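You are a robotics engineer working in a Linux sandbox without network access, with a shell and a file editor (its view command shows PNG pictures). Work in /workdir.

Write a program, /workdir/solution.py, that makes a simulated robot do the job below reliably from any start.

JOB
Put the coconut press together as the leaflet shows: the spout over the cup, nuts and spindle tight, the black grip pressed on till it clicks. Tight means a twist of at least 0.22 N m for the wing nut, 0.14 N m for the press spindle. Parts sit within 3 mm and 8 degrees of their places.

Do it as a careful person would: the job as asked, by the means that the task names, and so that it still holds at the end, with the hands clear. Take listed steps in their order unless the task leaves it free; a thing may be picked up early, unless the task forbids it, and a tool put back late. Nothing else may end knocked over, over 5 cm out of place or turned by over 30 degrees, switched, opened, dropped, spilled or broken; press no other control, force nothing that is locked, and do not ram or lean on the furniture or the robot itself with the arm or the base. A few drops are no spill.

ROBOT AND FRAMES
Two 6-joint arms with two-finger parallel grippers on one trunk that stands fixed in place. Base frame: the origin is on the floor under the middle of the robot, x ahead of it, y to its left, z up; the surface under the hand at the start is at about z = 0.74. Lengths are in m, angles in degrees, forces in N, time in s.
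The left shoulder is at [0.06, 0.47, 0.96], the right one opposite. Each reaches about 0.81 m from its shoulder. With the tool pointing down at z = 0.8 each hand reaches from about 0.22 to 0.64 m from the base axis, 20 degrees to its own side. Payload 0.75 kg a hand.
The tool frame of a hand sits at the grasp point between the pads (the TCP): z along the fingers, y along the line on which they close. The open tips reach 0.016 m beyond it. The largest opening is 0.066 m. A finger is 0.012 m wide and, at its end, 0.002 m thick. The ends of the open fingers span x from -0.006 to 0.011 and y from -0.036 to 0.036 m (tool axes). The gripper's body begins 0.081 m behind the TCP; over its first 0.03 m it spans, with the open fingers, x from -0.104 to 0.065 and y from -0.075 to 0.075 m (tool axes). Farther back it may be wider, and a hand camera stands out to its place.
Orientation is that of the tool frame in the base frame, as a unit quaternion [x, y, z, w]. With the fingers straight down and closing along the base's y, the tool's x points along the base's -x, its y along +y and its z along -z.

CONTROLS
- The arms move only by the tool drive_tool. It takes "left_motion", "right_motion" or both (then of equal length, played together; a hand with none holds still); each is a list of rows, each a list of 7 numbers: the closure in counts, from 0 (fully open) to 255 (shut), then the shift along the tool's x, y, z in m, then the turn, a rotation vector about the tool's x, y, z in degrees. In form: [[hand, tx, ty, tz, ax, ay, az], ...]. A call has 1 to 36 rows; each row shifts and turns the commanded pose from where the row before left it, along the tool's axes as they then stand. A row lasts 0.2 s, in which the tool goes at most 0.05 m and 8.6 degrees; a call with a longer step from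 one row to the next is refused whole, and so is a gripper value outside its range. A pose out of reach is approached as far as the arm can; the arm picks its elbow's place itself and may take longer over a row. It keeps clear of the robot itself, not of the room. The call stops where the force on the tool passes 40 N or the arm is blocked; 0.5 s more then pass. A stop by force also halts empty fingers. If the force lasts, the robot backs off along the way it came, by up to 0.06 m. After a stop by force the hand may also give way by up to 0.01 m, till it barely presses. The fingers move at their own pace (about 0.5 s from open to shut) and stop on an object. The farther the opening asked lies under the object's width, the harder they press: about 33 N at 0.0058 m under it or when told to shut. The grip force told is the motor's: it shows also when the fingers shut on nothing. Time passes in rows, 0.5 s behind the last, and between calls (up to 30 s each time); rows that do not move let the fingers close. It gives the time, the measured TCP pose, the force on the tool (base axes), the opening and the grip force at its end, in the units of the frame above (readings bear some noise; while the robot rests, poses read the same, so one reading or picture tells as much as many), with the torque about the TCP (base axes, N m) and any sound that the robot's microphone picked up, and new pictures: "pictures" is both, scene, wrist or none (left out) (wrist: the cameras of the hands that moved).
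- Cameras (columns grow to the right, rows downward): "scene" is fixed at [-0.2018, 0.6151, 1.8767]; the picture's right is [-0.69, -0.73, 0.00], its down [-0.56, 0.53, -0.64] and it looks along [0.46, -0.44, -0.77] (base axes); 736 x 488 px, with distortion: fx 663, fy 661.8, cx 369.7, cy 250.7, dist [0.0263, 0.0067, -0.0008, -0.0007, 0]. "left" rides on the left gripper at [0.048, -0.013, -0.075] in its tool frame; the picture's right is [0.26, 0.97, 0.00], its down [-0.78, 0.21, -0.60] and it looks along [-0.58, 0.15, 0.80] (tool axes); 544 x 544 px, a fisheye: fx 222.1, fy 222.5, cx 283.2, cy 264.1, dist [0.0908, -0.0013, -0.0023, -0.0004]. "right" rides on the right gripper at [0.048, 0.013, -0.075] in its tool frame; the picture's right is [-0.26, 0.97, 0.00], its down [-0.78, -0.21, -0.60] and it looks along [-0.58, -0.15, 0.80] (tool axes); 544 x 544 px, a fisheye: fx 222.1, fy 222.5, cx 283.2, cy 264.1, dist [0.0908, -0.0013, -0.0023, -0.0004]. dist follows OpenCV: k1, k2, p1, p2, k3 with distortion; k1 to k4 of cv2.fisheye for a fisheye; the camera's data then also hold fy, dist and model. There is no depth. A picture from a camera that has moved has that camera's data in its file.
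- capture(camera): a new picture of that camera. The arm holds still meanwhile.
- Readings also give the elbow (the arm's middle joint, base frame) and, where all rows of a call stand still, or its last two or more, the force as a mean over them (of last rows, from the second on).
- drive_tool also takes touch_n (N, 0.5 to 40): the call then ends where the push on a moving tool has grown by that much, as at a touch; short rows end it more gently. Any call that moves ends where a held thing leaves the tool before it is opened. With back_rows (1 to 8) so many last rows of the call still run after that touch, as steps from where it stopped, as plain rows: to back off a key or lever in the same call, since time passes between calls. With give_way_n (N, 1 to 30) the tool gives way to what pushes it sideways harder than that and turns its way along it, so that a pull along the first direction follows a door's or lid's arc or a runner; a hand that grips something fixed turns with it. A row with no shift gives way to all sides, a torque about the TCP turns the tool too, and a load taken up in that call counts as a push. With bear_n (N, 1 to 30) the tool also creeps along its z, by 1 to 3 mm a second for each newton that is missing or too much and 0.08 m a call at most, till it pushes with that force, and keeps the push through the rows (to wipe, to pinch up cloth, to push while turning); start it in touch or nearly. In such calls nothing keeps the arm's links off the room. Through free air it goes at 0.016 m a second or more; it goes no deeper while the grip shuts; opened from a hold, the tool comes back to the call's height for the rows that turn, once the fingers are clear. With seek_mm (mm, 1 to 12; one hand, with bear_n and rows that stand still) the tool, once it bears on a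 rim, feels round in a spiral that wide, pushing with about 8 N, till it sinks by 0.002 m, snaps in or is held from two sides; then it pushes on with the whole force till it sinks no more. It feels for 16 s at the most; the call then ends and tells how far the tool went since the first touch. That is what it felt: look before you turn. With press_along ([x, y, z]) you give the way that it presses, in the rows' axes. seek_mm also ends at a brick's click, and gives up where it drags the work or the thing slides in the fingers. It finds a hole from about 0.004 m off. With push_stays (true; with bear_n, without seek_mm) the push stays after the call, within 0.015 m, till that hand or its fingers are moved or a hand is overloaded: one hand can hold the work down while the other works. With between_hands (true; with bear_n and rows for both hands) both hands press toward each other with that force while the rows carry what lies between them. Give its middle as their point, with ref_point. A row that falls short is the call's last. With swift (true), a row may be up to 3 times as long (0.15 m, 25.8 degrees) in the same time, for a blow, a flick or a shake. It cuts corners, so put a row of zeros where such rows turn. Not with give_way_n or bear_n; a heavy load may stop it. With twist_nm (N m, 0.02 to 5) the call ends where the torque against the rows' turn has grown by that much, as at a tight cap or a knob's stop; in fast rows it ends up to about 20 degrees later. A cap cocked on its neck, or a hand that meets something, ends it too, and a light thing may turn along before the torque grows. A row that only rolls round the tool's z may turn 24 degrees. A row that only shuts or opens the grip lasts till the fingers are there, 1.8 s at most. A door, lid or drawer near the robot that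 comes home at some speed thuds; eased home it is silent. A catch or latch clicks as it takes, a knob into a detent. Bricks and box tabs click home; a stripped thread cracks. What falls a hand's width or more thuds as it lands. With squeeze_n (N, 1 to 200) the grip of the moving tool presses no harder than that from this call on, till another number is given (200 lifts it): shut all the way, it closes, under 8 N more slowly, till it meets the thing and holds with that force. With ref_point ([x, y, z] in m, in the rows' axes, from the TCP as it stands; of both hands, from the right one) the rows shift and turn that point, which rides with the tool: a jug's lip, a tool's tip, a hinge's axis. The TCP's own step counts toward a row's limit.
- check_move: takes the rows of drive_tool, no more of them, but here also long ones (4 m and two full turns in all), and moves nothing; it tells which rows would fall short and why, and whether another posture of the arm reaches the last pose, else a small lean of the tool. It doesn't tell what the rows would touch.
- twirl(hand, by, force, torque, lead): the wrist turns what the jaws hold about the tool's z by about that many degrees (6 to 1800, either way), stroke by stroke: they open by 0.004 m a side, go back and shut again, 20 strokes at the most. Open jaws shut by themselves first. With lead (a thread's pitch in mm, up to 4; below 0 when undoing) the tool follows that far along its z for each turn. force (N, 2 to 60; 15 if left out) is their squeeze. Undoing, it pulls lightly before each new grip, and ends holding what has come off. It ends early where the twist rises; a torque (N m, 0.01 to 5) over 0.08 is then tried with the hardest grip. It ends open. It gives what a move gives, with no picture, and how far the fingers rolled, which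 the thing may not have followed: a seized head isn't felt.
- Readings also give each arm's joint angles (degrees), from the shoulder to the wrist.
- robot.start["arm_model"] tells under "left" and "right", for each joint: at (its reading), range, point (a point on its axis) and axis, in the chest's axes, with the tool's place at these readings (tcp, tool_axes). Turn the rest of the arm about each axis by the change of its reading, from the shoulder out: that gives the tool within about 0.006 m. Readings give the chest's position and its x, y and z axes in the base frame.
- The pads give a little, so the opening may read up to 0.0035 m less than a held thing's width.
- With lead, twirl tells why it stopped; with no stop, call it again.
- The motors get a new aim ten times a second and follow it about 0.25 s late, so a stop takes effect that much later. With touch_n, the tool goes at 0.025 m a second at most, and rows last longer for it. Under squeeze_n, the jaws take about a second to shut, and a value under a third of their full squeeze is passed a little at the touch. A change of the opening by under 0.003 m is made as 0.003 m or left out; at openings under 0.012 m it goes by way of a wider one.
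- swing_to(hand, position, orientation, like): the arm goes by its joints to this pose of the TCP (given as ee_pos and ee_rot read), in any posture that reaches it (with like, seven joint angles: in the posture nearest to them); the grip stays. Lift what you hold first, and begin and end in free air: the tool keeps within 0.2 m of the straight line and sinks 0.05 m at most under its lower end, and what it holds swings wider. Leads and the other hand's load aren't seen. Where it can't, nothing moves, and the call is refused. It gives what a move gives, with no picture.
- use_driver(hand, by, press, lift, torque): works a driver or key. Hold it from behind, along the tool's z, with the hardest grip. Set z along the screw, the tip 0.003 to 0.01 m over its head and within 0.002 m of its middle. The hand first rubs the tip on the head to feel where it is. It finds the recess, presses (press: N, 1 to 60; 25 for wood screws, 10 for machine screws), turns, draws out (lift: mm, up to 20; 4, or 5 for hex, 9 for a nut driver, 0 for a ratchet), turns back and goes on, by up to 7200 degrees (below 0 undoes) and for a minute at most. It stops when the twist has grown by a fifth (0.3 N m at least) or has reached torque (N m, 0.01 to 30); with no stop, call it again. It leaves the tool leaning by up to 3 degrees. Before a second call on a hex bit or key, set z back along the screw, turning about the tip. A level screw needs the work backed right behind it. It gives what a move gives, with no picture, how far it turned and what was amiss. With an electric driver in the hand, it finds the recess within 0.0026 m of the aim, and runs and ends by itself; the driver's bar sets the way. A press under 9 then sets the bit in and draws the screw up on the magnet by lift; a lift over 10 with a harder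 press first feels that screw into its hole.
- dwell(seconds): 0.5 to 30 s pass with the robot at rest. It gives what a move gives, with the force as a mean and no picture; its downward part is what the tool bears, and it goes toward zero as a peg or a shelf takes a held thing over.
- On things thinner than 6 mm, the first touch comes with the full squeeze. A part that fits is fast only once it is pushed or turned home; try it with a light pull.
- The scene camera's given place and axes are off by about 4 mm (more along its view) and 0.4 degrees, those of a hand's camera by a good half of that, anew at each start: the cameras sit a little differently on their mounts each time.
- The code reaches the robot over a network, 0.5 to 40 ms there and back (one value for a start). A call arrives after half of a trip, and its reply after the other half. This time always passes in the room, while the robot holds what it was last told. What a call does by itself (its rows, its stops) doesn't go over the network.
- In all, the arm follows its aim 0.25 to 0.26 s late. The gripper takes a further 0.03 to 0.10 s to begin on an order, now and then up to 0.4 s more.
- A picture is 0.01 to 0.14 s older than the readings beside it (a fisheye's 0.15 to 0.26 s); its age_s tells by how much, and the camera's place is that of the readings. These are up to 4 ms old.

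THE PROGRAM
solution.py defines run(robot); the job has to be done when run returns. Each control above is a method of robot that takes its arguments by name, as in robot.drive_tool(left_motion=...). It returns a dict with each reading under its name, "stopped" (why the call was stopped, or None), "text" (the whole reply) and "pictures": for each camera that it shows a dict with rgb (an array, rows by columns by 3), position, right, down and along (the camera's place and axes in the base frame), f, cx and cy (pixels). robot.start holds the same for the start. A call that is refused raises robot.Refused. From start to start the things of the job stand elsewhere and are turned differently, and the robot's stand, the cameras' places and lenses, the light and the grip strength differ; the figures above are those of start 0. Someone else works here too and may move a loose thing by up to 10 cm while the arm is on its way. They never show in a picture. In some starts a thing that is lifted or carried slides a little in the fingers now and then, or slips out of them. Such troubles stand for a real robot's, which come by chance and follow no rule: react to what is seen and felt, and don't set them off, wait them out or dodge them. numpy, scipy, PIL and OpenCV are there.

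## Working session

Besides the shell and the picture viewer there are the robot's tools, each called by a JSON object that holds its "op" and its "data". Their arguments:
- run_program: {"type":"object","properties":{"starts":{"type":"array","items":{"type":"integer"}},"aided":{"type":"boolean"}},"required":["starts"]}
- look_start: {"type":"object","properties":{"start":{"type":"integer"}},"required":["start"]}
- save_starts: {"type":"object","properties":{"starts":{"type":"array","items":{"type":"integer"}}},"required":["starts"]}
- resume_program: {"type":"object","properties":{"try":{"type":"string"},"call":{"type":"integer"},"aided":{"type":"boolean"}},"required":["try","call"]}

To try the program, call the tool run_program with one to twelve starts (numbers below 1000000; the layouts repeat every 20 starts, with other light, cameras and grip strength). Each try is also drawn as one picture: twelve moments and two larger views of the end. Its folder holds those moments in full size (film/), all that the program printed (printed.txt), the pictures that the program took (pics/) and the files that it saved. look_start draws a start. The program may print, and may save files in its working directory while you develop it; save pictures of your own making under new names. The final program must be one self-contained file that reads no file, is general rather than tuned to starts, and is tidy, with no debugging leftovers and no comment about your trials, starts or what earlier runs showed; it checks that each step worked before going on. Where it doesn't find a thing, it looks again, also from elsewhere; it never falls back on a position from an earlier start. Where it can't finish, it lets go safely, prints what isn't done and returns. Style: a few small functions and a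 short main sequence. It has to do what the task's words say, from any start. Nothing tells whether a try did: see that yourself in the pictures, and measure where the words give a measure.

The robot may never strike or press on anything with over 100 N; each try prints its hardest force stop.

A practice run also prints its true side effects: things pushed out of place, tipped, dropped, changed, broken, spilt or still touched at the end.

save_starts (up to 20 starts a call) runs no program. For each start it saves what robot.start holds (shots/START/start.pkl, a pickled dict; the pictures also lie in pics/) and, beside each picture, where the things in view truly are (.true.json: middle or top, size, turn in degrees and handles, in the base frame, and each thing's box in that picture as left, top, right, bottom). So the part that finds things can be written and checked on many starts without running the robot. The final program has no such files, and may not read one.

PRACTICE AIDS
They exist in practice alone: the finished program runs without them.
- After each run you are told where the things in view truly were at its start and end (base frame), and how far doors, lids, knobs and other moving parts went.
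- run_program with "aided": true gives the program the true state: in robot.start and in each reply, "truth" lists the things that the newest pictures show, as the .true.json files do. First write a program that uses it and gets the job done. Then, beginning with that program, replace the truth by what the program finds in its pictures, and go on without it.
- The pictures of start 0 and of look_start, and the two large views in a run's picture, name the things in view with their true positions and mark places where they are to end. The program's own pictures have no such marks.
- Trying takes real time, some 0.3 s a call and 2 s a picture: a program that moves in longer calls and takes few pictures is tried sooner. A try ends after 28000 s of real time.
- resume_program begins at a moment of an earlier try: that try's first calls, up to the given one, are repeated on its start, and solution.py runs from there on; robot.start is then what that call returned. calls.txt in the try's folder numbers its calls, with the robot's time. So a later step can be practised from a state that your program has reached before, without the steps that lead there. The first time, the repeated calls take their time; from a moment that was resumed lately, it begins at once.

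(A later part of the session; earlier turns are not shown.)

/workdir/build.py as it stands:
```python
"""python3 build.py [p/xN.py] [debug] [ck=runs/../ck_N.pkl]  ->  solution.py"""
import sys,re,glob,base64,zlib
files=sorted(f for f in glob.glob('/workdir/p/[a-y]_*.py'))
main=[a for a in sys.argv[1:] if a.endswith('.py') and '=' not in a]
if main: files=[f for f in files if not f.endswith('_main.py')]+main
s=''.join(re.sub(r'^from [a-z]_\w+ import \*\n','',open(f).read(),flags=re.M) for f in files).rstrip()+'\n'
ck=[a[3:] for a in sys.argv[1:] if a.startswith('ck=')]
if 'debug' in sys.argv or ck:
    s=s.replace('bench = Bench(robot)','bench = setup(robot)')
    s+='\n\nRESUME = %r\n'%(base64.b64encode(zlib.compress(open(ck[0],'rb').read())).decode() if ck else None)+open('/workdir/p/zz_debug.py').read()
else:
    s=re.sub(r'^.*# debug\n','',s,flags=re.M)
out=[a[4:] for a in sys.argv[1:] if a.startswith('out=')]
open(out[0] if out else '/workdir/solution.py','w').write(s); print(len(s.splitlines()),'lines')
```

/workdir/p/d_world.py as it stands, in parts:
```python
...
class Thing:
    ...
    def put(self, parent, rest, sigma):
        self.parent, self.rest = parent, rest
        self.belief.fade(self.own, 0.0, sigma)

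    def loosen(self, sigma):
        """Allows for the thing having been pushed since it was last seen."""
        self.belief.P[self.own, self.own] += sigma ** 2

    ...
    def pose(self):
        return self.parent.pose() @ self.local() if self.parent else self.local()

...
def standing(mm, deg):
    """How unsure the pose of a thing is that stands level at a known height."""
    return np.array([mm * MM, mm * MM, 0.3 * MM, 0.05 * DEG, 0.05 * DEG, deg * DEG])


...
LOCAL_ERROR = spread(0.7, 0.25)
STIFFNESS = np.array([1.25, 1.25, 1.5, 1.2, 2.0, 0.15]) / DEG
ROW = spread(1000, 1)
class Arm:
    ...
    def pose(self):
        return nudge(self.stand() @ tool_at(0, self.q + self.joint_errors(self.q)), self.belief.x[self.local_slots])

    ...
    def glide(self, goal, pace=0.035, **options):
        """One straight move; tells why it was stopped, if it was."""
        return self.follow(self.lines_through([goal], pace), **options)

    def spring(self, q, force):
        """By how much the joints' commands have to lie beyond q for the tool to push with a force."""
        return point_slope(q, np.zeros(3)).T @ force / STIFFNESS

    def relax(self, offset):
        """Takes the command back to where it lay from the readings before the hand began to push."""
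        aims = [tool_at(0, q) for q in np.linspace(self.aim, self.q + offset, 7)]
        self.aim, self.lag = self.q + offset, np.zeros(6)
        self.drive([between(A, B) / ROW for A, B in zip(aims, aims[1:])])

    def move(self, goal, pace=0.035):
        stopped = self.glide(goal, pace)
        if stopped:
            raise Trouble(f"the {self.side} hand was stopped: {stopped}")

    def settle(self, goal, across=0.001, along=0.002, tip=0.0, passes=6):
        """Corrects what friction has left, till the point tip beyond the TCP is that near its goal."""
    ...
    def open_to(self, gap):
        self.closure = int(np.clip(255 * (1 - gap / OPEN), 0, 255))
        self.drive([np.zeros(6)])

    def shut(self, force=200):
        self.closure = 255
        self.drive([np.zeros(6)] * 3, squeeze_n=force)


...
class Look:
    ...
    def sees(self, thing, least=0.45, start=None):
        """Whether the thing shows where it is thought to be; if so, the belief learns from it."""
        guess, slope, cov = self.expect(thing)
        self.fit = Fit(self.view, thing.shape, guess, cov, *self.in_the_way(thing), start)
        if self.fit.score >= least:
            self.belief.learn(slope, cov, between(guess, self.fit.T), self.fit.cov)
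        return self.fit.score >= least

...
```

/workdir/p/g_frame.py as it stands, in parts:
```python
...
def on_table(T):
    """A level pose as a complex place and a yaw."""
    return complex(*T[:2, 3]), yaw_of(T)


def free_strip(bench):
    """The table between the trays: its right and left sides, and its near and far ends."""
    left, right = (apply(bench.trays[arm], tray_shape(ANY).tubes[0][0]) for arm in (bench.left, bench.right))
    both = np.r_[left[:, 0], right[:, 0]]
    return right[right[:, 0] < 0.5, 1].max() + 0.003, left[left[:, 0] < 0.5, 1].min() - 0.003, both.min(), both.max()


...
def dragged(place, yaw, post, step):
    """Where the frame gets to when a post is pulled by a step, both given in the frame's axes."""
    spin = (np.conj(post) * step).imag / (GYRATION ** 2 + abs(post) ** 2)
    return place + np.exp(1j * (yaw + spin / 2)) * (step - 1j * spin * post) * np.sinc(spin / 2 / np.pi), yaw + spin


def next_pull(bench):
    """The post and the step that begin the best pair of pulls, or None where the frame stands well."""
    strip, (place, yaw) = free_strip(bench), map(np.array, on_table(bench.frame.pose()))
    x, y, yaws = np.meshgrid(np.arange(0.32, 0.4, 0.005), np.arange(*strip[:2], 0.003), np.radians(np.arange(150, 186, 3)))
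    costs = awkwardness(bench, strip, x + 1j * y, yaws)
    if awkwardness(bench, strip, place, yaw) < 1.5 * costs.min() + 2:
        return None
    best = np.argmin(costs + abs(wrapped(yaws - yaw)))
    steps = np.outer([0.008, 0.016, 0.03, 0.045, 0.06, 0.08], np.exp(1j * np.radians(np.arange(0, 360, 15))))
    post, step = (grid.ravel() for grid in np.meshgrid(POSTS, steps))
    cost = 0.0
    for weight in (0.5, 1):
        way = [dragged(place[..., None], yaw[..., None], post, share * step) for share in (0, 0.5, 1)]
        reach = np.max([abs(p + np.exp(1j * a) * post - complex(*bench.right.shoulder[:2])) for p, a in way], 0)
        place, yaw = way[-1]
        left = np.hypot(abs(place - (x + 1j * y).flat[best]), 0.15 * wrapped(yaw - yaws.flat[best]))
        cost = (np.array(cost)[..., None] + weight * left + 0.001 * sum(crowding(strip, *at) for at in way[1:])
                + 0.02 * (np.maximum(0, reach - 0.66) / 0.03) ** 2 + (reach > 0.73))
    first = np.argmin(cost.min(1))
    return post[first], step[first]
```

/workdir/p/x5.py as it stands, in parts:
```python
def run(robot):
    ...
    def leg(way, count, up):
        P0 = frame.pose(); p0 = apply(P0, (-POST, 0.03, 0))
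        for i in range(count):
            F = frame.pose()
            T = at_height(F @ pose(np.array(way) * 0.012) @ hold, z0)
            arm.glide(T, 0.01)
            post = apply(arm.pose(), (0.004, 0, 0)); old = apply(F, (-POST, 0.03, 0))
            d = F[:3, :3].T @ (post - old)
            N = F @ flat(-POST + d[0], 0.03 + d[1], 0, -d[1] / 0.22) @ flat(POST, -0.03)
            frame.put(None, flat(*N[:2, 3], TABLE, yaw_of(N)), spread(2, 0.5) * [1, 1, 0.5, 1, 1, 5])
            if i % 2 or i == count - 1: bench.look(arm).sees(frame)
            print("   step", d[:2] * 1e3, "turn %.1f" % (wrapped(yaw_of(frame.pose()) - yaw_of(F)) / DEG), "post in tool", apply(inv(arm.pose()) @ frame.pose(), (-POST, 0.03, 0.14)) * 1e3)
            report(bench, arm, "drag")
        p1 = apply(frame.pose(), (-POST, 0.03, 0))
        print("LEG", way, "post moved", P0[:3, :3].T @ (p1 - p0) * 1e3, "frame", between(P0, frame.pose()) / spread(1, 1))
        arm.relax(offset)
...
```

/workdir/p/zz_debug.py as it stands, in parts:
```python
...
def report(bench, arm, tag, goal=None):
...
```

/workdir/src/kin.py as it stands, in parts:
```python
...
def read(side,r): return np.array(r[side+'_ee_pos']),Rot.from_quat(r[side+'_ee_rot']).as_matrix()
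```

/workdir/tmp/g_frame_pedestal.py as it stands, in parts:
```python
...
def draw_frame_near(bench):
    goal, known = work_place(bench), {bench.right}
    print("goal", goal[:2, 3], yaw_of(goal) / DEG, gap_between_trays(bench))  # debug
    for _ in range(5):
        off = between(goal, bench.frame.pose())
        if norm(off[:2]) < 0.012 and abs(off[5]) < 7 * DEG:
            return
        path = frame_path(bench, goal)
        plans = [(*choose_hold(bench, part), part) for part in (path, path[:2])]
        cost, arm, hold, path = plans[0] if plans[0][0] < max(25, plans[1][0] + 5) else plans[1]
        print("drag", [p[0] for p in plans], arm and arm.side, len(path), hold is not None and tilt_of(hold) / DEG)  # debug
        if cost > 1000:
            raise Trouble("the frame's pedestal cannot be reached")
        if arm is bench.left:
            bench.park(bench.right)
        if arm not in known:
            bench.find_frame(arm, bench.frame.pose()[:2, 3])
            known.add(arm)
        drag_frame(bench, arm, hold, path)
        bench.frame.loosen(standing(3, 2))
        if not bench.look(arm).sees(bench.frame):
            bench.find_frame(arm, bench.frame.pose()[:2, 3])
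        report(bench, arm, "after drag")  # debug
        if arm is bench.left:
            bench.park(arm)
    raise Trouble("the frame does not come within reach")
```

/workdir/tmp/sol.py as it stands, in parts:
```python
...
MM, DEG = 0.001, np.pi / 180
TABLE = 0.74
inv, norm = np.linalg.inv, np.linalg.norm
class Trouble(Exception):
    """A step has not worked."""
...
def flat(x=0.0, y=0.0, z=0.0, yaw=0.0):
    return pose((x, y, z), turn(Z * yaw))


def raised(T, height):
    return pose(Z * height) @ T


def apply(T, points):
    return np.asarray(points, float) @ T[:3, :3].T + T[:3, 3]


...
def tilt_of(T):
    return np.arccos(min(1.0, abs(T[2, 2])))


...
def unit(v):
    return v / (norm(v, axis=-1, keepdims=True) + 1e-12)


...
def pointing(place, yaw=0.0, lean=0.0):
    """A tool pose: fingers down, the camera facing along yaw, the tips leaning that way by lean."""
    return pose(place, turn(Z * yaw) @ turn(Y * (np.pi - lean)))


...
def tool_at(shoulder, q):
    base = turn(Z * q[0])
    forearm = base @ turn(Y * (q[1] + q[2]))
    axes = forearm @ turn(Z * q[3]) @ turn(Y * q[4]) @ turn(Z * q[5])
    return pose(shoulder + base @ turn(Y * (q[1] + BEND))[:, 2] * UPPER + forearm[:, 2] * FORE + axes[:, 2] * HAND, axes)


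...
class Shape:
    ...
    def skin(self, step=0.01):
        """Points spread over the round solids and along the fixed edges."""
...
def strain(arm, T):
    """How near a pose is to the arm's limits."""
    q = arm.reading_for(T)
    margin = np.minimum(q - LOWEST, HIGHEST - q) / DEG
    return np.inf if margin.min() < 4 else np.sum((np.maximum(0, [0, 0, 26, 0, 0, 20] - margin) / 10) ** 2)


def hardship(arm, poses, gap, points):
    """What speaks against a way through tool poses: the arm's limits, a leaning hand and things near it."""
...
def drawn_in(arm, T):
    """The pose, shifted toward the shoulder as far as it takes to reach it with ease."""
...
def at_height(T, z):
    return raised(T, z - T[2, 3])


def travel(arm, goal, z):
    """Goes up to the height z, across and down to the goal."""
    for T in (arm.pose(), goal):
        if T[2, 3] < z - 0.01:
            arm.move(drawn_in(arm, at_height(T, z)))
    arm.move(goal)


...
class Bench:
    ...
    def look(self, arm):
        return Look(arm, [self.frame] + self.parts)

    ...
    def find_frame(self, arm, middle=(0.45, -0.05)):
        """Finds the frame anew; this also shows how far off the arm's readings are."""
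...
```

```bash
cd /workdir; sed -i 's/0.001 \* sum(crowding/0.003 * sum(crowding/' p/g_frame.py; cat >> p/g_frame.py <<'EOF'


def hold_on_post(bench, post, step):
    """The tool's poses along a pull, with the post held in the way that is easiest for the right arm."""
    arm, (place, yaw) = bench.right, on_table(bench.frame.pose())
    way = [dragged(place, yaw, post, share * step) for share in np.linspace(0, 1, int(abs(step) / 0.002) + 1)]
    frames = [flat(p.real, p.imag, TABLE, a) for p, a in way]
    others = apply(frames[0], bench.frame.skin[abs(bench.frame.skin[:, 0] - post.real) > 0.02])

    def cost(hold):
        first, last = frames[0] @ hold, frames[-1] @ hold
        along = abs(hold[:2, 1] @ [step.real, step.imag]) / abs(step)
        return hardship(arm, [raised(first, 0.105), first], 0.04, others) + strain(arm, last) + strain(arm, raised(last, 0.105)) - 3 * along

    hold = min((pointing((post.real, post.imag, 0.13), facing, lean * DEG) @ pose(-0.004 * X)
                for facing in np.radians(np.arange(0, 360, 10)) for lean in (33, 42, 52)), key=cost)
    print("   hold lean %.0f cost %.1f" % (tilt_of(hold) / DEG, cost(hold)))  # debug
    if cost(hold) > 1000:
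        raise Trouble("the frame's posts are out of reach")
    return hold, frames


def pull_frame(bench, post, step):
    """Takes a post and pulls it by about the step; the hand ends over the post."""
    arm, frame = bench.right, bench.frame
    hold, frames = hold_on_post(bench, post, step)
    arm.open_to(0.045)
    travel(arm, raised(frame.pose() @ hold, 0.105), 0.975)
    frame.loosen(standing(2, 1))
    if not bench.look(arm).sees(frame):
        return
    arm.move(frame.pose() @ hold, 0.02)
    arm.settle(frame.pose() @ hold, 0.002, 0.003)
    arm.shut()
    report(bench, arm, "holds", frame.pose() @ hold)  # debug
    slack, start, begun = arm.aim - arm.q, frame.pose(), arm.pose()
    if arm.gap > 0.005:
        path = [start @ inv(frames[0]) @ T @ inv(start) @ begun for T in frames]
        arm.preload(slack + arm.spring(arm.q, 9 * unit(path[1][:3, 3] - path[0][:3, 3])))
        for _ in range(15):
            nearest = int(np.argmin([norm(T[:3, 3] - arm.pose()[:3, 3]) for T in path]))
            report(bench, arm, "  at %d/%d" % (nearest, len(path)), path[nearest])  # debug
            if nearest >= len(path) - 2 or arm.glide(path[min(nearest + 8, len(path) - 1)], 0.015):
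                break
        arm.preload(slack)
    moved = start[:3, :3].T @ (arm.pose() - begun)[:3, 3]
    place, yaw = dragged(*on_table(start), post, complex(*moved[:2]))
    frame.put(None, flat(place.real, place.imag, TABLE, yaw), standing(6, 4))
    bench.look(arm).sees(frame); report(bench, arm, "relaxed"); print("   post in tool", apply(inv(arm.pose()) @ frame.pose(), (post.real, post.imag, 0.13)) * 1e3)  # debug
    arm.open_to(0.045)
    arm.move(drawn_in(arm, at_height(arm.pose(), 0.975)), 0.025)


def draw_frame_near(bench):
    """Pulls the heavy frame by its posts till both arms can work on it."""
    for _ in range(20):
        pull = next_pull(bench)
        print("PULL", pull and np.round(np.array(pull) * 1e3), np.array(free_strip(bench)) * 1e3)  # debug
        if pull is None:
            return
        pull_frame(bench, *pull)
        if not bench.look(bench.right).sees(bench.frame):
            bench.find_frame(bench.right, bench.frame.pose()[:2, 3])
        report(bench, bench.right, "after pull")  # debug
    raise Trouble("the frame does not come within reach")
EOF
python3 - <<'EOF'
import re
p='/workdir/p/d_world.py'; s=open(p).read()
s=s.replace('STIFFNESS = np.array([1.25, 1.25, 1.5, 1.2, 2.0, 0.15]) / DEG','STIFFNESS = np.array([1.25, 3.0, 2.0, 1.2, 2.0, 0.15]) / DEG')
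s=s.replace('''    def relax(self, offset):
        """Takes the command back to where it lay from the readings before the hand began to push."""
        aims = [tool_at(0, q) for q in np.linspace(self.aim, self.q + offset, 7)]''','''    def preload(self, offset):
        """Sets the joints' commands this far beyond their readings, to begin or to end a push."""
        aims = [tool_at(0, q) for q in np.linspace(self.aim, self.q + offset, 6)]''')
open(p,'w').write(s)
EOF
cat p/x3.py
```

```text
def run(robot):
    bench = setup(robot)
    for arm in (bench.left, bench.right):
        arm.move(drawn_in(arm, at_height(arm.pose(), HIGH + 0.01)))
    bench.find_tray(bench.left)
    bench.find_frame(bench.right)
    report(bench, bench.right, "found")
    bench.find_tray(bench.right)
    draw_frame_near(bench)
    bench.park(bench.right)
    checkpoint(bench, "drawn")
```

```bash
cd /workdir; python3 build.py p/x3.py debug
```

```text
1242 lines
```

{"op": "run_program", "data": {"starts": [12,9], "aided": true}}

```text
start 12: the program ran to its end; ended at 219 s after 130 calls; force stops 0; side effects: none; picture: runs/010_start12/film.png
truly, at the start (base frame, m): press frame middle [0.436, -0.092, 0.842], turned 14.0 degrees; milk cup middle [0.34, 0.172, 0.764], turned -85.0 degrees; milk strainer middle [0.34, 0.288, 0.755], turned -85.0 degrees; drip pan middle [0.507, 0.303, 0.757], turned -85.0 degrees; press basket middle [0.545, 0.182, 0.778], turned -85.0 degrees; plunger middle [0.443, 0.178, 0.762], turned -85.0 degrees; post spacer middle [0.502, -0.312, 0.763], turned -90.0 degrees; post spacer middle [0.502, -0.367, 0.763], turned -90.0 degrees; cross bar middle [0.577, -0.397, 0.75], turned -90.0 degrees; thick washer middle [0.432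, -0.313, 0.757], turned -90.0 degrees; thick washer middle [0.432, -0.368, 0.757], turned -90.0 degrees; wing nut middle [0.357, -0.318, 0.754], turned -90.0 degrees; wing nut middle [0.357, -0.39, 0.754], turned -90.0 degrees; press spindle middle [0.503, -0.457, 0.776], turned -90.0 degrees; star grip middle [0.408, -0.468, 0.757], turned -90.0 degrees; fittings tray middle [0.467, -0.398, 0.755], turned -90.0 degrees
truly, at the end (base frame, m): press frame middle [0.327, -0.053, 0.842], turned 173.0 degrees; milk cup middle [0.34, 0.172, 0.764], turned -85.0 degrees; milk strainer middle [0.34, 0.288, 0.755], turned -85.0 degrees; drip pan middle [0.507, 0.303, 0.757], turned -85.0 degrees; press basket middle [0.545, 0.182, 0.778], turned -85.0 degrees; plunger middle [0.443, 0.178, 0.762], turned -85.0 degrees; post spacer middle [0.502, -0.312, 0.763], turned -90.0 degrees; post spacer middle [0.502, -0.367, 0.763], turned -90.0 degrees; cross bar middle [0.577, -0.397, 0.75], turned -90.0 degrees; thick washer middle [0.432, -0.313, 0.757], turned -90.0 degrees; thick washer middle [0.432, -0.368, 0.757], turned -90.0 degrees; wing nut middle [0.357, -0.318, 0.754], turned -90.0 degrees; wing nut middle [0.357, -0.39, 0.754], turned -90.0 degrees; press spindle middle [0.503, -0.457, 0.776], turned -90.0 degrees; star grip middle [0.408, -0.468, 0.757], turned -90.0 degrees; basket tray middle [0.439, 0.246, 0.748], turned -85.0 degrees
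 [ 273.25 -116.18  978.62] gap 45.8 F [-0.2  0.5 -2.3] T [0.04 0.02 0.02] aim-q [-0.07 -1.86  0.1   0.63 -0.17 -0.24]
PULL [-75.+30.j  21.-77.j] [-265.     73.38  256.59  637.  ]
   hold lean 33 cost 1.9
     #114 sees frame True 0.74/0.38 moved [ 0.32  1.8  -0.1 ] own [ 7.14 -4.4  -0.05  0.    0.02  2.02]
#117 holds: frame [ 351.8  -121.23] 151.2 | tcp [ 408.02 -184.92  872.03] gap 10.5 F [0.5 2.4 4.4] T [ 0.06 -0.01  0.  ] aim-q [-0.15 -0.07  1.    0.27 -0.39  0.15] miss [ 1.59 -0.02 -0.12] [-0.31  0.02  0.1 ]
#118   at 0/41: frame [ 351.8  -121.23] 151.2 | tcp [ 408.23 -184.61  872.04] gap 10.5 F [ -3.1 -10.2  -1.1] T [-0.07  0.05  0.1 ] aim-q [ 1.82 -0.34 -0.39  0.13 -1.21  0.43] miss [0.21 0.3  0.01] [-0.07  0.02 -0.23]
#119   at 5/41: frame [ 351.8  -121.23] 151.2 | tcp [ 417.3  -176.01  870.45] gap 10.3 F [ -3.5 -15.    4.2] T [-0.08  0.01  0.16] aim-q [ 3.03  0.08 -0.54  0.56 -1.8   0.89] miss [ 7.06 -1.07 -1.58] [ 0.09 -0.08 -1.3 ]
#120   at 10/41: frame [ 351.8  -121.23] 151.2 | tcp [ 422.31 -166.43  870.04] gap 10.3 F [  2.2 -15.2   4. ] T [-0.12  0.06  0.13] aim-q [ 4.49 -0.07 -0.43  1.   -1.5   0.76] miss [10.31 -1.56 -1.99] [-0.21 -0.21 -0.76]
#121   at 21/41: frame [ 351.8  -121.23] 151.2 | tcp [ 415.73 -143.16  869.89] gap 10.3 F [  6.3 -10.6  -0.6] T [-0.03 -0.06  0.09] aim-q [ 4.43 -0.28  0.01  0.99 -1.04  0.6 ] miss [ 1.47 -0.66 -2.14] [ 0.06 -0.    1.16]
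#122   at 29/41: frame [ 351.8  -121.23] 151.2 | tcp [ 420.02 -126.2   869.63] gap 10.3 F [  7.5 -10.8  -1.5] T [-0.03 -0.06  0.16] aim-q [ 5.1  -0.3   0.09  1.02 -1.32  1.  ] miss [ 5.52 -0.05 -2.39] [-0.06 -0.03 -0.03]
#123   at 40/41: frame [ 351.8  -121.23] 151.2 | tcp [410.24 -98.78 869.57] gap 10.3 F [ 7.  -5.2 -4.6] T [-0.09 -0.09  0.13] aim-q [ 4.2  -0.5   0.51  0.9  -1.23  1.18] miss [-2.64  4.95 -2.45] [-0.22 -0.06  0.11]
     #125 sees frame True 0.64/0.37 moved [ 8.36 -4.89  0.1 ] own [-9.12  3.26  0.1   0.01  0.01  3.25]
#125 relaxed: frame [329.8  -59.04] 172.6 | tcp [407.06 -96.11 868.44] gap 10.3 F [-1.3  0.2  3.8] T [ 0.05 -0.03  0.  ] aim-q [-0.38 -0.1   0.96  0.15 -0.3   0.2 ]
   post in tool [ 4.61 -2.11 -5.  ]
     #128 sees frame True 0.77/0.37 moved [-0.02  0.26 -0.03] own [-9.06  3.    0.06  0.01  0.01  3.22]
#128 after pull: frame [329.78 -58.78] 172.5 | tcp [ 408.1  -101.71  964.47] gap 45.1 F [ 0.3 -0.3 -2.3] T [ 0.05 -0.04 -0.01] aim-q [-0.21 -1.7   0.03  0.43 -0.24 -0.16]
PULL None [-265.     73.38  256.59  637.  ]
CHECKPOINT drawn 130 t=219
calls 130 cpu 9

start 9: the program ran to its end; ended at 227 s after 125 calls; force stops 0; side effects: none; picture: runs/010_start9/film.png
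truly, at the start (base frame, m): press frame middle [0.527, 0.025, 0.842], turned -103.0 degrees; milk cup middle [0.326, 0.244, 0.764], turned -93.0 degrees; milk strainer middle [0.342, 0.358, 0.755], turned -93.0 degrees; drip pan middle [0.509, 0.351, 0.757], turned -93.0 degrees; press basket middle [0.53, 0.225, 0.778], turned -93.0 degrees; plunger middle [0.429, 0.235, 0.762], turned -93.0 degrees; post spacer middle [0.494, -0.174, 0.763], turned -85.0 degrees; post spacer middle [0.499, -0.228, 0.763], turned -85.0 degrees; cross bar middle [0.576, -0.252, 0.75], turned -85.0 degrees; thick washer middle [0.425, -0.18, 0.757], turned -85.0 degrees; thick washer middle [0.429, -0.234, 0.757], turned -85.0 degrees; wing nut middle [0.35, -0.191, 0.754], turned -85.0 degrees; wing nut middle [0.357, -0.263, 0.754], turned -85.0 degrees; press spindle middle [0.507, -0.318, 0.776], turned -85.0 degrees; star grip middle [0.413, -0.336, 0.757], turned -85.0 degrees; fittings tray middle [0.467, -0.261, 0.755], turned -85.0 degrees
truly, at the end (base frame, m): press frame middle [0.324, -0.028, 0.842], turned 176.0 degrees; milk cup middle [0.326, 0.244, 0.764], turned -93.0 degrees; milk strainer middle [0.342, 0.358, 0.755], turned -93.0 degrees; drip pan middle [0.509, 0.351, 0.757], turned -93.0 degrees; press basket middle [0.53, 0.225, 0.778], turned -93.0 degrees; plunger middle [0.429, 0.235, 0.762], turned -93.0 degrees; post spacer middle [0.491, -0.181, 0.763], turned -84.0 degrees; post spacer middle [0.497, -0.236, 0.763], turned -84.0 degrees; cross bar middle [0.575, -0.257, 0.75], turned -84.0 degrees; thick washer middle [0.421, -0.189, 0.757], turned -84.0 degrees; thick washer middle [0.427, -0.243, 0.757], turned -84.0 degrees; wing nut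 middle [0.347, -0.202, 0.754], turned -84.0 degrees; wing nut middle [0.355, -0.273, 0.754], turned -84.0 degrees; press spindle middle [0.507, -0.325, 0.776], turned -84.0 degrees; star grip middle [0.413, -0.345, 0.757], turned -84.0 degrees; basket tray middle [0.434, 0.303, 0.748], turned -93.0 degrees
6  0.2 ]
#103   at 0/5: frame [326.11 -20.77] -179.0 | tcp [254.57 -53.75 872.03] gap 11.1 F [ 5.4 14.3  7.1] T [ 0.02  0.09 -0.19] aim-q [-1.68  0.87  1.21  1.25  0.99 -0.73] miss [-0.1  -0.31  0.09] [-0.08 -0.2   0.29]
#104   at 4/5: frame [326.11 -20.77] -179.0 | tcp [252.67 -61.67 871.67] gap 10.8 F [ 7.6 14.6  4.3] T [-0.02  0.02 -0.25] aim-q [-1.35 -0.13  1.76  1.12  0.12 -1.08] miss [ 1.74 -1.27 -0.26] [ 0.49 -0.36  0.26]
     #106 sees frame True 0.57/0.73 moved [-0.85 -1.46 -0.26] own [ 0.93  1.41 -0.26 -0.02  0.01  1.07]
#106 relaxed: frame [322.18 -27.51] -175.8 | tcp [252.87 -62.06 873.22] gap 10.8 F [ 0.9  0.4 -1.2] T [ 0.13 -0.06 -0.01] aim-q [-1.68  0.71 -0.18  0.32  0.52 -0.22]
   post in tool [ 4.26 -2.52  1.35]
     #109 sees frame True 0.56/0.85 moved [-0.21  0.15  0.02] own [ 1.14  1.25 -0.24 -0.01  0.02  0.95]
#109 after pull: frame [321.96 -27.36] -175.9 | tcp [253.14 -65.14 967.71] gap 44.8 F [-0.1  0.4 -2.4] T [ 0.1  -0.04  0.07] aim-q [-1.69 -0.97 -0.61  0.27  0.28 -0.18]
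PULL [75.+30.j -0.-16.j] [-126.78  174.04  259.9   644.57]
   hold lean 33 cost 1.8
     #113 sees frame True 0.73/0.45 moved [-4.75  4.9  -0.12] own [ 5.61 -3.9  -0.37 -0.03  0.02  0.06]
#115 holds: frame [317.21 -22.46] -176.8 | tcp [239.   -59.04 871.68] gap 11.6 F [-1.1 -5.2  4.6] T [-0.06 -0.11 -0.04] aim-q [-1.43  0.44  0.3   0.17 -0.65 -0.44] miss [-1.32 -2.17 -0.09] [-0.23 -0.39  0.29]
#116   at 0/9: frame [317.21 -22.46] -176.8 | tcp [238.66 -58.06 871.59] gap 11.3 F [ -4.2 -13.    1.4] T [-0.07  0.07 -0.09] aim-q [-0.01  0.12 -0.55  1.19 -1.28 -0.65] miss [-0.34  0.98 -0.1 ] [ 0.03 -0.    0.11]
#117   at 8/9: frame [317.21 -22.46] -176.8 | tcp [232.2  -38.06 869.59] gap 10.8 F [ -5.5 -17.    5.4] T [-0.14 -0.01 -0.08] aim-q [-0.7   0.28 -0.35  1.01 -1.7  -1.  ] miss [-6.4   4.59 -2.1 ] [-0.31 -0.42 -0.07]
     #119 sees frame True 0.68/0.42 moved [-2.01  1.02 -0.07] own [ 2.07 -0.88 -0.07 -0.01  0.01  1.39]
#119 relaxed: frame [313.22  -9.4 ] 177.4 | tcp [232.17 -38.31 870.04] gap 10.5 F [-3.6 -7.8  4.6] T [ 0.12 -0.11 -0.11] aim-q [-1.42  0.39  0.34  0.09 -0.72 -0.42]
   post in tool [ 3.7  -2.41 -2.37]
     #122 sees frame True 0.75/0.37 moved [0.1  0.21 0.  ] own [ 1.99 -1.1  -0.07 -0.01  0.01  1.44]
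#122 after pull: frame [313.32  -9.19] 177.5 | tcp [231.13 -37.48 967.16] gap 45.6 F [ 0.1  1.8 -1.8] T [ 0.05 -0.03 -0.05] aim-q [-1.35 -1.14 -0.29  0.2   0.12  0.14]
PULL None [-126.78  174.04  259.9   644.57]
CHECKPOINT drawn 125 t=227
calls 125 cpu 7
```

```bash
cd /workdir; grep -E "PULL|hold lean|holds|relaxed|post in|after pull|stopped|sees" runs/010_start9/printed.txt | cut -c1-230; echo; grep -E "PULL|hold lean|relaxed|post in|stopped" runs/010_start12/printed.txt | cut -c1-200
```

```text
     #6 sees frame True 0.59/1.00 moved [-0.21  0.01 -0.  ] own [-2.56 -7.04 -0.    0.    0.   -0.44]
PULL [75.+30.j 40.-69.j] [-126.78  174.04  259.9   644.57]
   hold lean 33 cost 2.5
     #11 sees frame True 0.60/0.97 moved [ 2.78  7.64 -0.  ] own [-10.63  -6.06  -0.     0.    -0.     0.88]
#17 holds: frame [532.24  32.03] -102.2 | tcp [545.32 -42.93 874.3 ] gap 10.8 F [3.4 3.8 0.4] T [ 0.03 -0.02 -0.03] aim-q [ 0.06 -1.41  0.42 -0.45 -0.2   0.04] miss [-1.54  1.89  2.12] [ 0.09 -0.4  -0.28]
     #27 sees frame True 0.54/0.72 moved [-5.23 -7.31  0.01] own [ 8.98  0.23  0.01 -0.   -0.   -0.56]
#27 relaxed: frame [485.93  25.75] -127.6 | tcp [467.2  -45.54 874.86] gap 10.0 F [ 6.4  5.5 -7.6] T [ 0.08 -0.19 -0.04] aim-q [ 0.11 -1.44  0.53 -0.82 -0.46  0.49]
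   post in tool [ 8.56 -2.58  0.21]
     #30 sees frame True 0.66/0.95 moved [-0.16 -0.27  0.01] own [ 9.3   0.27  0.02 -0.   -0.   -0.51]
#30 after pull: frame [485.76  25.48] -127.6 | tcp [465.23 -48.59 979.19] gap 45.1 F [ 0.2  1.1 -1.8] T [ 0.09 -0.01  0.01] aim-q [-0.08 -1.38 -0.25 -0.11 -0.4  -0.01]
PULL [75.+30.j 57.-57.j] [-126.78  174.04  259.9   644.57]
   hold lean 33 cost 1.9
     #33 sees frame True 0.64/0.95 moved [-5.48  1.25  0.02] own [11.6  -4.86  0.04  0.01  0.01 -0.12]
#36 holds: frame [480.28  26.73] -127.2 | tcp [456.   -46.72 869.19] gap 10.8 F [-4.5 -3.6  2.1] T [ 0.05 -0.04  0.02] aim-q [-0.24  0.32 -0.47 -0.23 -0.31  0.05] miss [-1.87  1.4  -3.01] [-0.34 -0.02 -0.  ]
     #46 sees frame True 0.55/0.78 moved [ -6.55 -15.68   0.03] own [12.86 11.11  0.03 -0.02 -0.    0.35]
#46 relaxed: frame [428.73  19.35] -153.1 | tcp [373.93 -34.44 868.7 ] gap 10.3 F [-3.7 -2.6  0. ] T [ 0.02 -0.17 -0.09] aim-q [-0.21  0.27 -0.48 -0.66 -0.41  0.31]
   post in tool [ 4.9  -2.4  -4.76]
     #49 sees frame True 0.65/0.94 moved [ 0.27 -1.35  0.03] own [13.22 12.44  0.07 -0.02 -0.   -0.03]
#49 after pull: frame [429.  18.] -153.5 | tcp [376.32 -35.03 969.96] gap 45.1 F [-0.1  0.2 -1.4] T [ 0.04 -0.03 -0.03] aim-q [ 0.08 -1.17 -0.52 -0.26  0.19  0.22]
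PULL [-75.+30.j  69.+40.j] [-126.78  174.04  259.9   644.57]
   hold lean 33 cost 5.1
     #52 sees frame True 0.74/0.37 moved [-1.75 -6.71 -0.19] own [17.78 17.66 -0.12 -0.04  0.02 -0.51]
#54 holds: frame [427.25  11.29] -154.0 | tcp [510.19  20.86 870.34] gap 11.3 F [1.2 2.1 0.2] T [ 0.08 -0.04 -0.04] aim-q [-0.2   0.22  0.09 -0.42  0.13 -0.14] miss [-0.61  1.66 -1.72] [-0.08 -0.39  0.27]
     #62 sees frame True 0.47/0.38 moved [ 8.06 -7.96  0.02] own [-7.65  8.36  0.02 -0.    0.    0.22]
#62 relaxed: frame [381.48 -28.38] -176.9 | tcp [462.99 -50.76 866.72] gap 10.5 F [1.9 2.3 0.9] T [-0.04  0.06 -0.11] aim-q [-0.23  0.16  0.07 -0.16  0.16 -0.6 ]
   post in tool [ 2.76 -2.34 -5.67]
     #65 sees frame True 0.70/0.38 moved [-0.39 -0.36 -0.02] own [-7.24  8.7  -0.   -0.01  0.    0.4 ]
#65 after pull: frame [381.08 -28.74] -176.7 | tcp [463.04 -54.68 965.67] gap 45.4 F [ 0.2 -0.3 -1.2] T [ 0.   -0.07  0.05] aim-q [-0.07 -1.31 -0.39 -0.16 -0.22 -0.06]
PULL [-75.+30.j  58.-16.j] [-126.78  174.04  259.9   644.57]
   hold lean 33 cost 1.9
     #68 sees frame True 0.56/0.60 moved [-1.42  4.59 -0.19] own [-6.05  4.04 -0.19 -0.01  0.01  0.57]
#70 holds: frame [379.67 -24.15] -176.5 | tcp [455.46 -44.37 871.21] gap 10.8 F [-2.4 -1.5  2.9] T [-0.09  0.   -0.02] aim-q [-0.1   0.1   0.2  -0.63 -0.58  0.24] miss [-2.1   1.99 -0.79] [-0.38 -0.25 -0.18]
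     #79 sees frame True 0.58/0.55 moved [-0.66 -2.73 -0.13] own [ 0.74  2.7  -0.13  0.   -0.01  1.53]
#79 relaxed: frame [309.62  -5.8 ] -176.7 | tcp [385.14 -26.35 868.63] gap 10.3 F [-0.4  1.1  0.5] T [ 0.   -0.16 -0.09] aim-q [-0.11  0.12  0.01 -0.9  -0.2   0.6 ]
   post in tool [ 3.   -2.82 -3.47]
     #82 sees frame True 0.59/0.60 moved [-0.05 -0.22 -0.03] own [ 0.8   2.92 -0.15 -0.01 -0.01  1.47]
#82 after pull: frame [309.57  -6.02] -176.8 | tcp [386.89 -29.91 970.83] gap 45.1 F [ 0.6  2.2 -1. ] T [-0.02  0.09  0.03] aim-q [ 0.45 -0.98 -0.49 -0.68 -0.17  0.76]
PULL [-75.+30.j -26.+15.j] [-126.78  174.04  259.9   644.57]
   hold lean 33 cost 1.8
     #85 sees frame True 0.61/0.57 moved [ 0.54 -0.8   0.08] own [ 0.28  3.74 -0.07 -0.03 -0.02  1.37]
#87 holds: frame [310.11  -6.82] -176.9 | tcp [386.57 -27.61 869.49] gap 10.5 F [-1.5 -0.6  2. ] T [ 0.   -0.15 -0.12] aim-q [ 0.21  0.    0.35 -0.75 -0.26  0.59] miss [-1.93  2.1  -2.58] [-0.36  0.06  0.12]
   #91 drive_tool: stopped in row 4 (right hand): the arm was blocked; the commanded pose is now the measured one 
     #93 sees frame True 0.61/0.53 moved [ 0.4   1.09 -0.07] own [-0.44 -1.08 -0.07  0.   -0.01 -1.42]
#93 relaxed: frame [329.17 -14.31] -179.5 | tcp [404.7  -37.76 868.86] gap 10.0 F [ 1.8 -3.   1.5] T [-0.01 -0.08 -0.01] aim-q [ 0.22  0.02  0.34 -0.98 -0.29  1.1 ]
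   post in tool [ 3.71 -2.78 -3.7 ]
     #96 sees frame True 0.63/0.59 moved [-0.12 -0.32 -0.02] own [-0.31 -0.76 -0.09 -0.   -0.   -1.41]
#96 after pull: frame [329.05 -14.63] -179.5 | tcp [392.05 -29.7  969.67] gap 45.1 F [ 0.5  0.6 -1.5] T [ 0.09 -0.04  0.02] aim-q [-1.42 -1.17  0.05 -0.22 -0.45  0.17]
PULL [75.+30.j  4. +7.j] [-126.78  174.04  259.9   644.57]
   hold lean 33 cost 1.8
     #100 sees frame True 0.54/0.87 moved [-2.95 -6.14  0.03] own [ 2.85  5.27 -0.07 -0.04  0.   -0.97]
#102 holds: frame [326.11 -20.77] -179.0 | tcp [254.67 -53.44 871.94] gap 11.1 F [-0.8  2.5  5.7] T [-0.07  0.13 -0.1 ] aim-q [-1.7   0.58  0.    0.33  0.2  -0.26] miss [ 0.41  0.34 -0.14] [-0.78 -0.66  0.2 ]
     #106 sees frame True 0.57/0.73 moved [-0.85 -1.46 -0.26] own [ 0.93  1.41 -0.26 -0.02  0.01  1.07]
#106 relaxed: frame [322.18 -27.51] -175.8 | tcp [252.87 -62.06 873.22] gap 10.8 F [ 0.9  0.4 -1.2] T [ 0.13 -0.06 -0.01] aim-q [-1.68  0.71 -0.18  0.32  0.52 -0.22]
   post in tool [ 4.26 -2.52  1.35]
     #109 sees frame True 0.56/0.85 moved [-0.21  0.15  0.02] own [ 1.14  1.25 -0.24 -0.01  0.02  0.95]
#109 after pull: frame [321.96 -27.36] -175.9 | tcp [253.14 -65.14 967.71] gap 44.8 F [-0.1  0.4 -2.4] T [ 0.1  -0.04  0.07] aim-q [-1.69 -0.97 -0.61  0.27  0.28 -0.18]
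PULL [75.+30.j -0.-16.j] [-126.78  174.04  259.9   644.57]
   hold lean 33 cost 1.8
     #113 sees frame True 0.73/0.45 moved [-4.75  4.9  -0.12] own [ 5.61 -3.9  -0.37 -0.03  0.02  0.06]
#115 holds: frame [317.21 -22.46] -176.8 | tcp [239.   -59.04 871.68] gap 11.6 F [-1.1 -5.2  4.6] T [-0.06 -0.11 -0.04] aim-q [-1.43  0.44  0.3   0.17 -0.65 -0.44] miss [-1.32 -2.17 -0.09] [-0.23 -0.39  0.29]
     #119 sees frame True 0.68/0.42 moved [-2.01  1.02 -0.07] own [ 2.07 -0.88 -0.07 -0.01  0.01  1.39]
#119 relaxed: frame [313.22  -9.4 ] 177.4 | tcp [232.17 -38.31 870.04] gap 10.5 F [-3.6 -7.8  4.6] T [ 0.12 -0.11 -0.11] aim-q [-1.42  0.39  0.34  0.09 -0.72 -0.42]
   post in tool [ 3.7  -2.41 -2.37]
     #122 sees frame True 0.75/0.37 moved [0.1  0.21 0.  ] own [ 1.99 -1.1  -0.07 -0.01  0.01  1.44]
#122 after pull: frame [313.32  -9.19] 177.5 | tcp [231.13 -37.48 967.16] gap 45.6 F [ 0.1  1.8 -1.8] T [ 0.05 -0.03 -0.05] aim-q [-1.35 -1.14 -0.29  0.2   0.12  0.14]
PULL None [-126.78  174.04  259.9   644.57]

PULL [ 75.+30.j -57.+57.j] [-265.     73.38  256.59  637.  ]
   hold lean 33 cost 1.9
#22 relaxed: frame [385.09 -83.58] 36.2 | tcp [425.97 -13.06 873.51] gap 10.7 F [ 1.9  4.  -8.7] T [-0.02 -0.03 -0.09] aim-q [-0.27 -1.83  0.25  0.76 -0.49 -0.48]
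   post in tool [ 2.99 -2.57  2.07]
PULL [ 75.+30.j -40.+69.j] [-265.     73.38  256.59  637.  ]
   hold lean 33 cost 1.8
#38 relaxed: frame [334.54 -84.95] 58.6 | tcp [346.05   0.93 869.05] gap 10.3 F [-3.9 -4.6  5.1] T [-0.02  0.05  0.02] aim-q [-0.24  0.11  0.25  0.95 -0.53 -0.68]
   post in tool [ 4.53 -2.13 -4.08]
PULL [-75.+30.j  -0.-80.j] [-265.     73.38  256.59  637.  ]
   hold lean 33 cost 1.9
#54 relaxed: frame [387.56 -88.1 ] 82.9 | tcp [ 340.33 -171.4   869.54] gap 7.8 F [-2.7 -4.5  2.7] T [-0.01  0.03 -0.01] aim-q [ 0.09 -0.13  0.1   1.1  -0.17 -0.64]
   post in tool [-11.24  -6.77   6.74]
PULL [75.+30.j  0.+80.j] [-265.     73.38  256.59  637.  ]
   hold lean 33 cost 1.8
#72 relaxed: frame [ 329.82 -101.39] 110.5 | tcp [271.57 -35.92 869.23] gap 10.3 F [-0.7  1.8  3.9] T [0.01 0.1  0.06] aim-q [-0.1  -0.07  0.67  0.87 -0.25 -0.77]
   post in tool [ 4.81 -1.92 -4.23]
PULL [-75.+30.j -40.-69.j] [-265.     73.38  256.59  637.  ]
   hold lean 33 cost 1.8
#90 relaxed: frame [ 379.04 -107.6 ] 135.8 | tcp [ 407.83 -173.46  867.25] gap 10.1 F [-0.7 -2.1  5.3] T [-0.13  0.04  0.05] aim-q [ 0.06  0.11  0.42  0.43 -0.19 -0.7 ]
   post in tool [ 6.1  -1.68 -7.23]
PULL [75.+30.j 12.+43.j] [-265.     73.38  256.59  637.  ]
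   hold lean 33 cost 1.9
#108 relaxed: frame [ 351.18 -123.68] 150.8 | tcp [ 275.42 -115.95  873.51] gap 10.7 F [ 0.9  2.2 -0.1] T [-0.17 -0.08 -0.06] aim-q [ 0.31 -1.75  0.65  0.41 -0.51  0.08]
   post in tool [ 6.11 -1.88  0.14]
PULL [-75.+30.j  21.-77.j] [-265.     73.38  256.59  637.  ]
   hold lean 33 cost 1.9
#125 relaxed: frame [329.8  -59.04] 172.6 | tcp [407.06 -96.11 868.44] gap 10.3 F [-1.3  0.2  3.8] T [ 0.05 -0.03  0.  ] aim-q [-0.38 -0.1   0.96  0.15 -0.3   0.2 ]
   post in tool [ 4.61 -2.11 -5.  ]
PULL None [-265.     73.38  256.59  637.  ]
```

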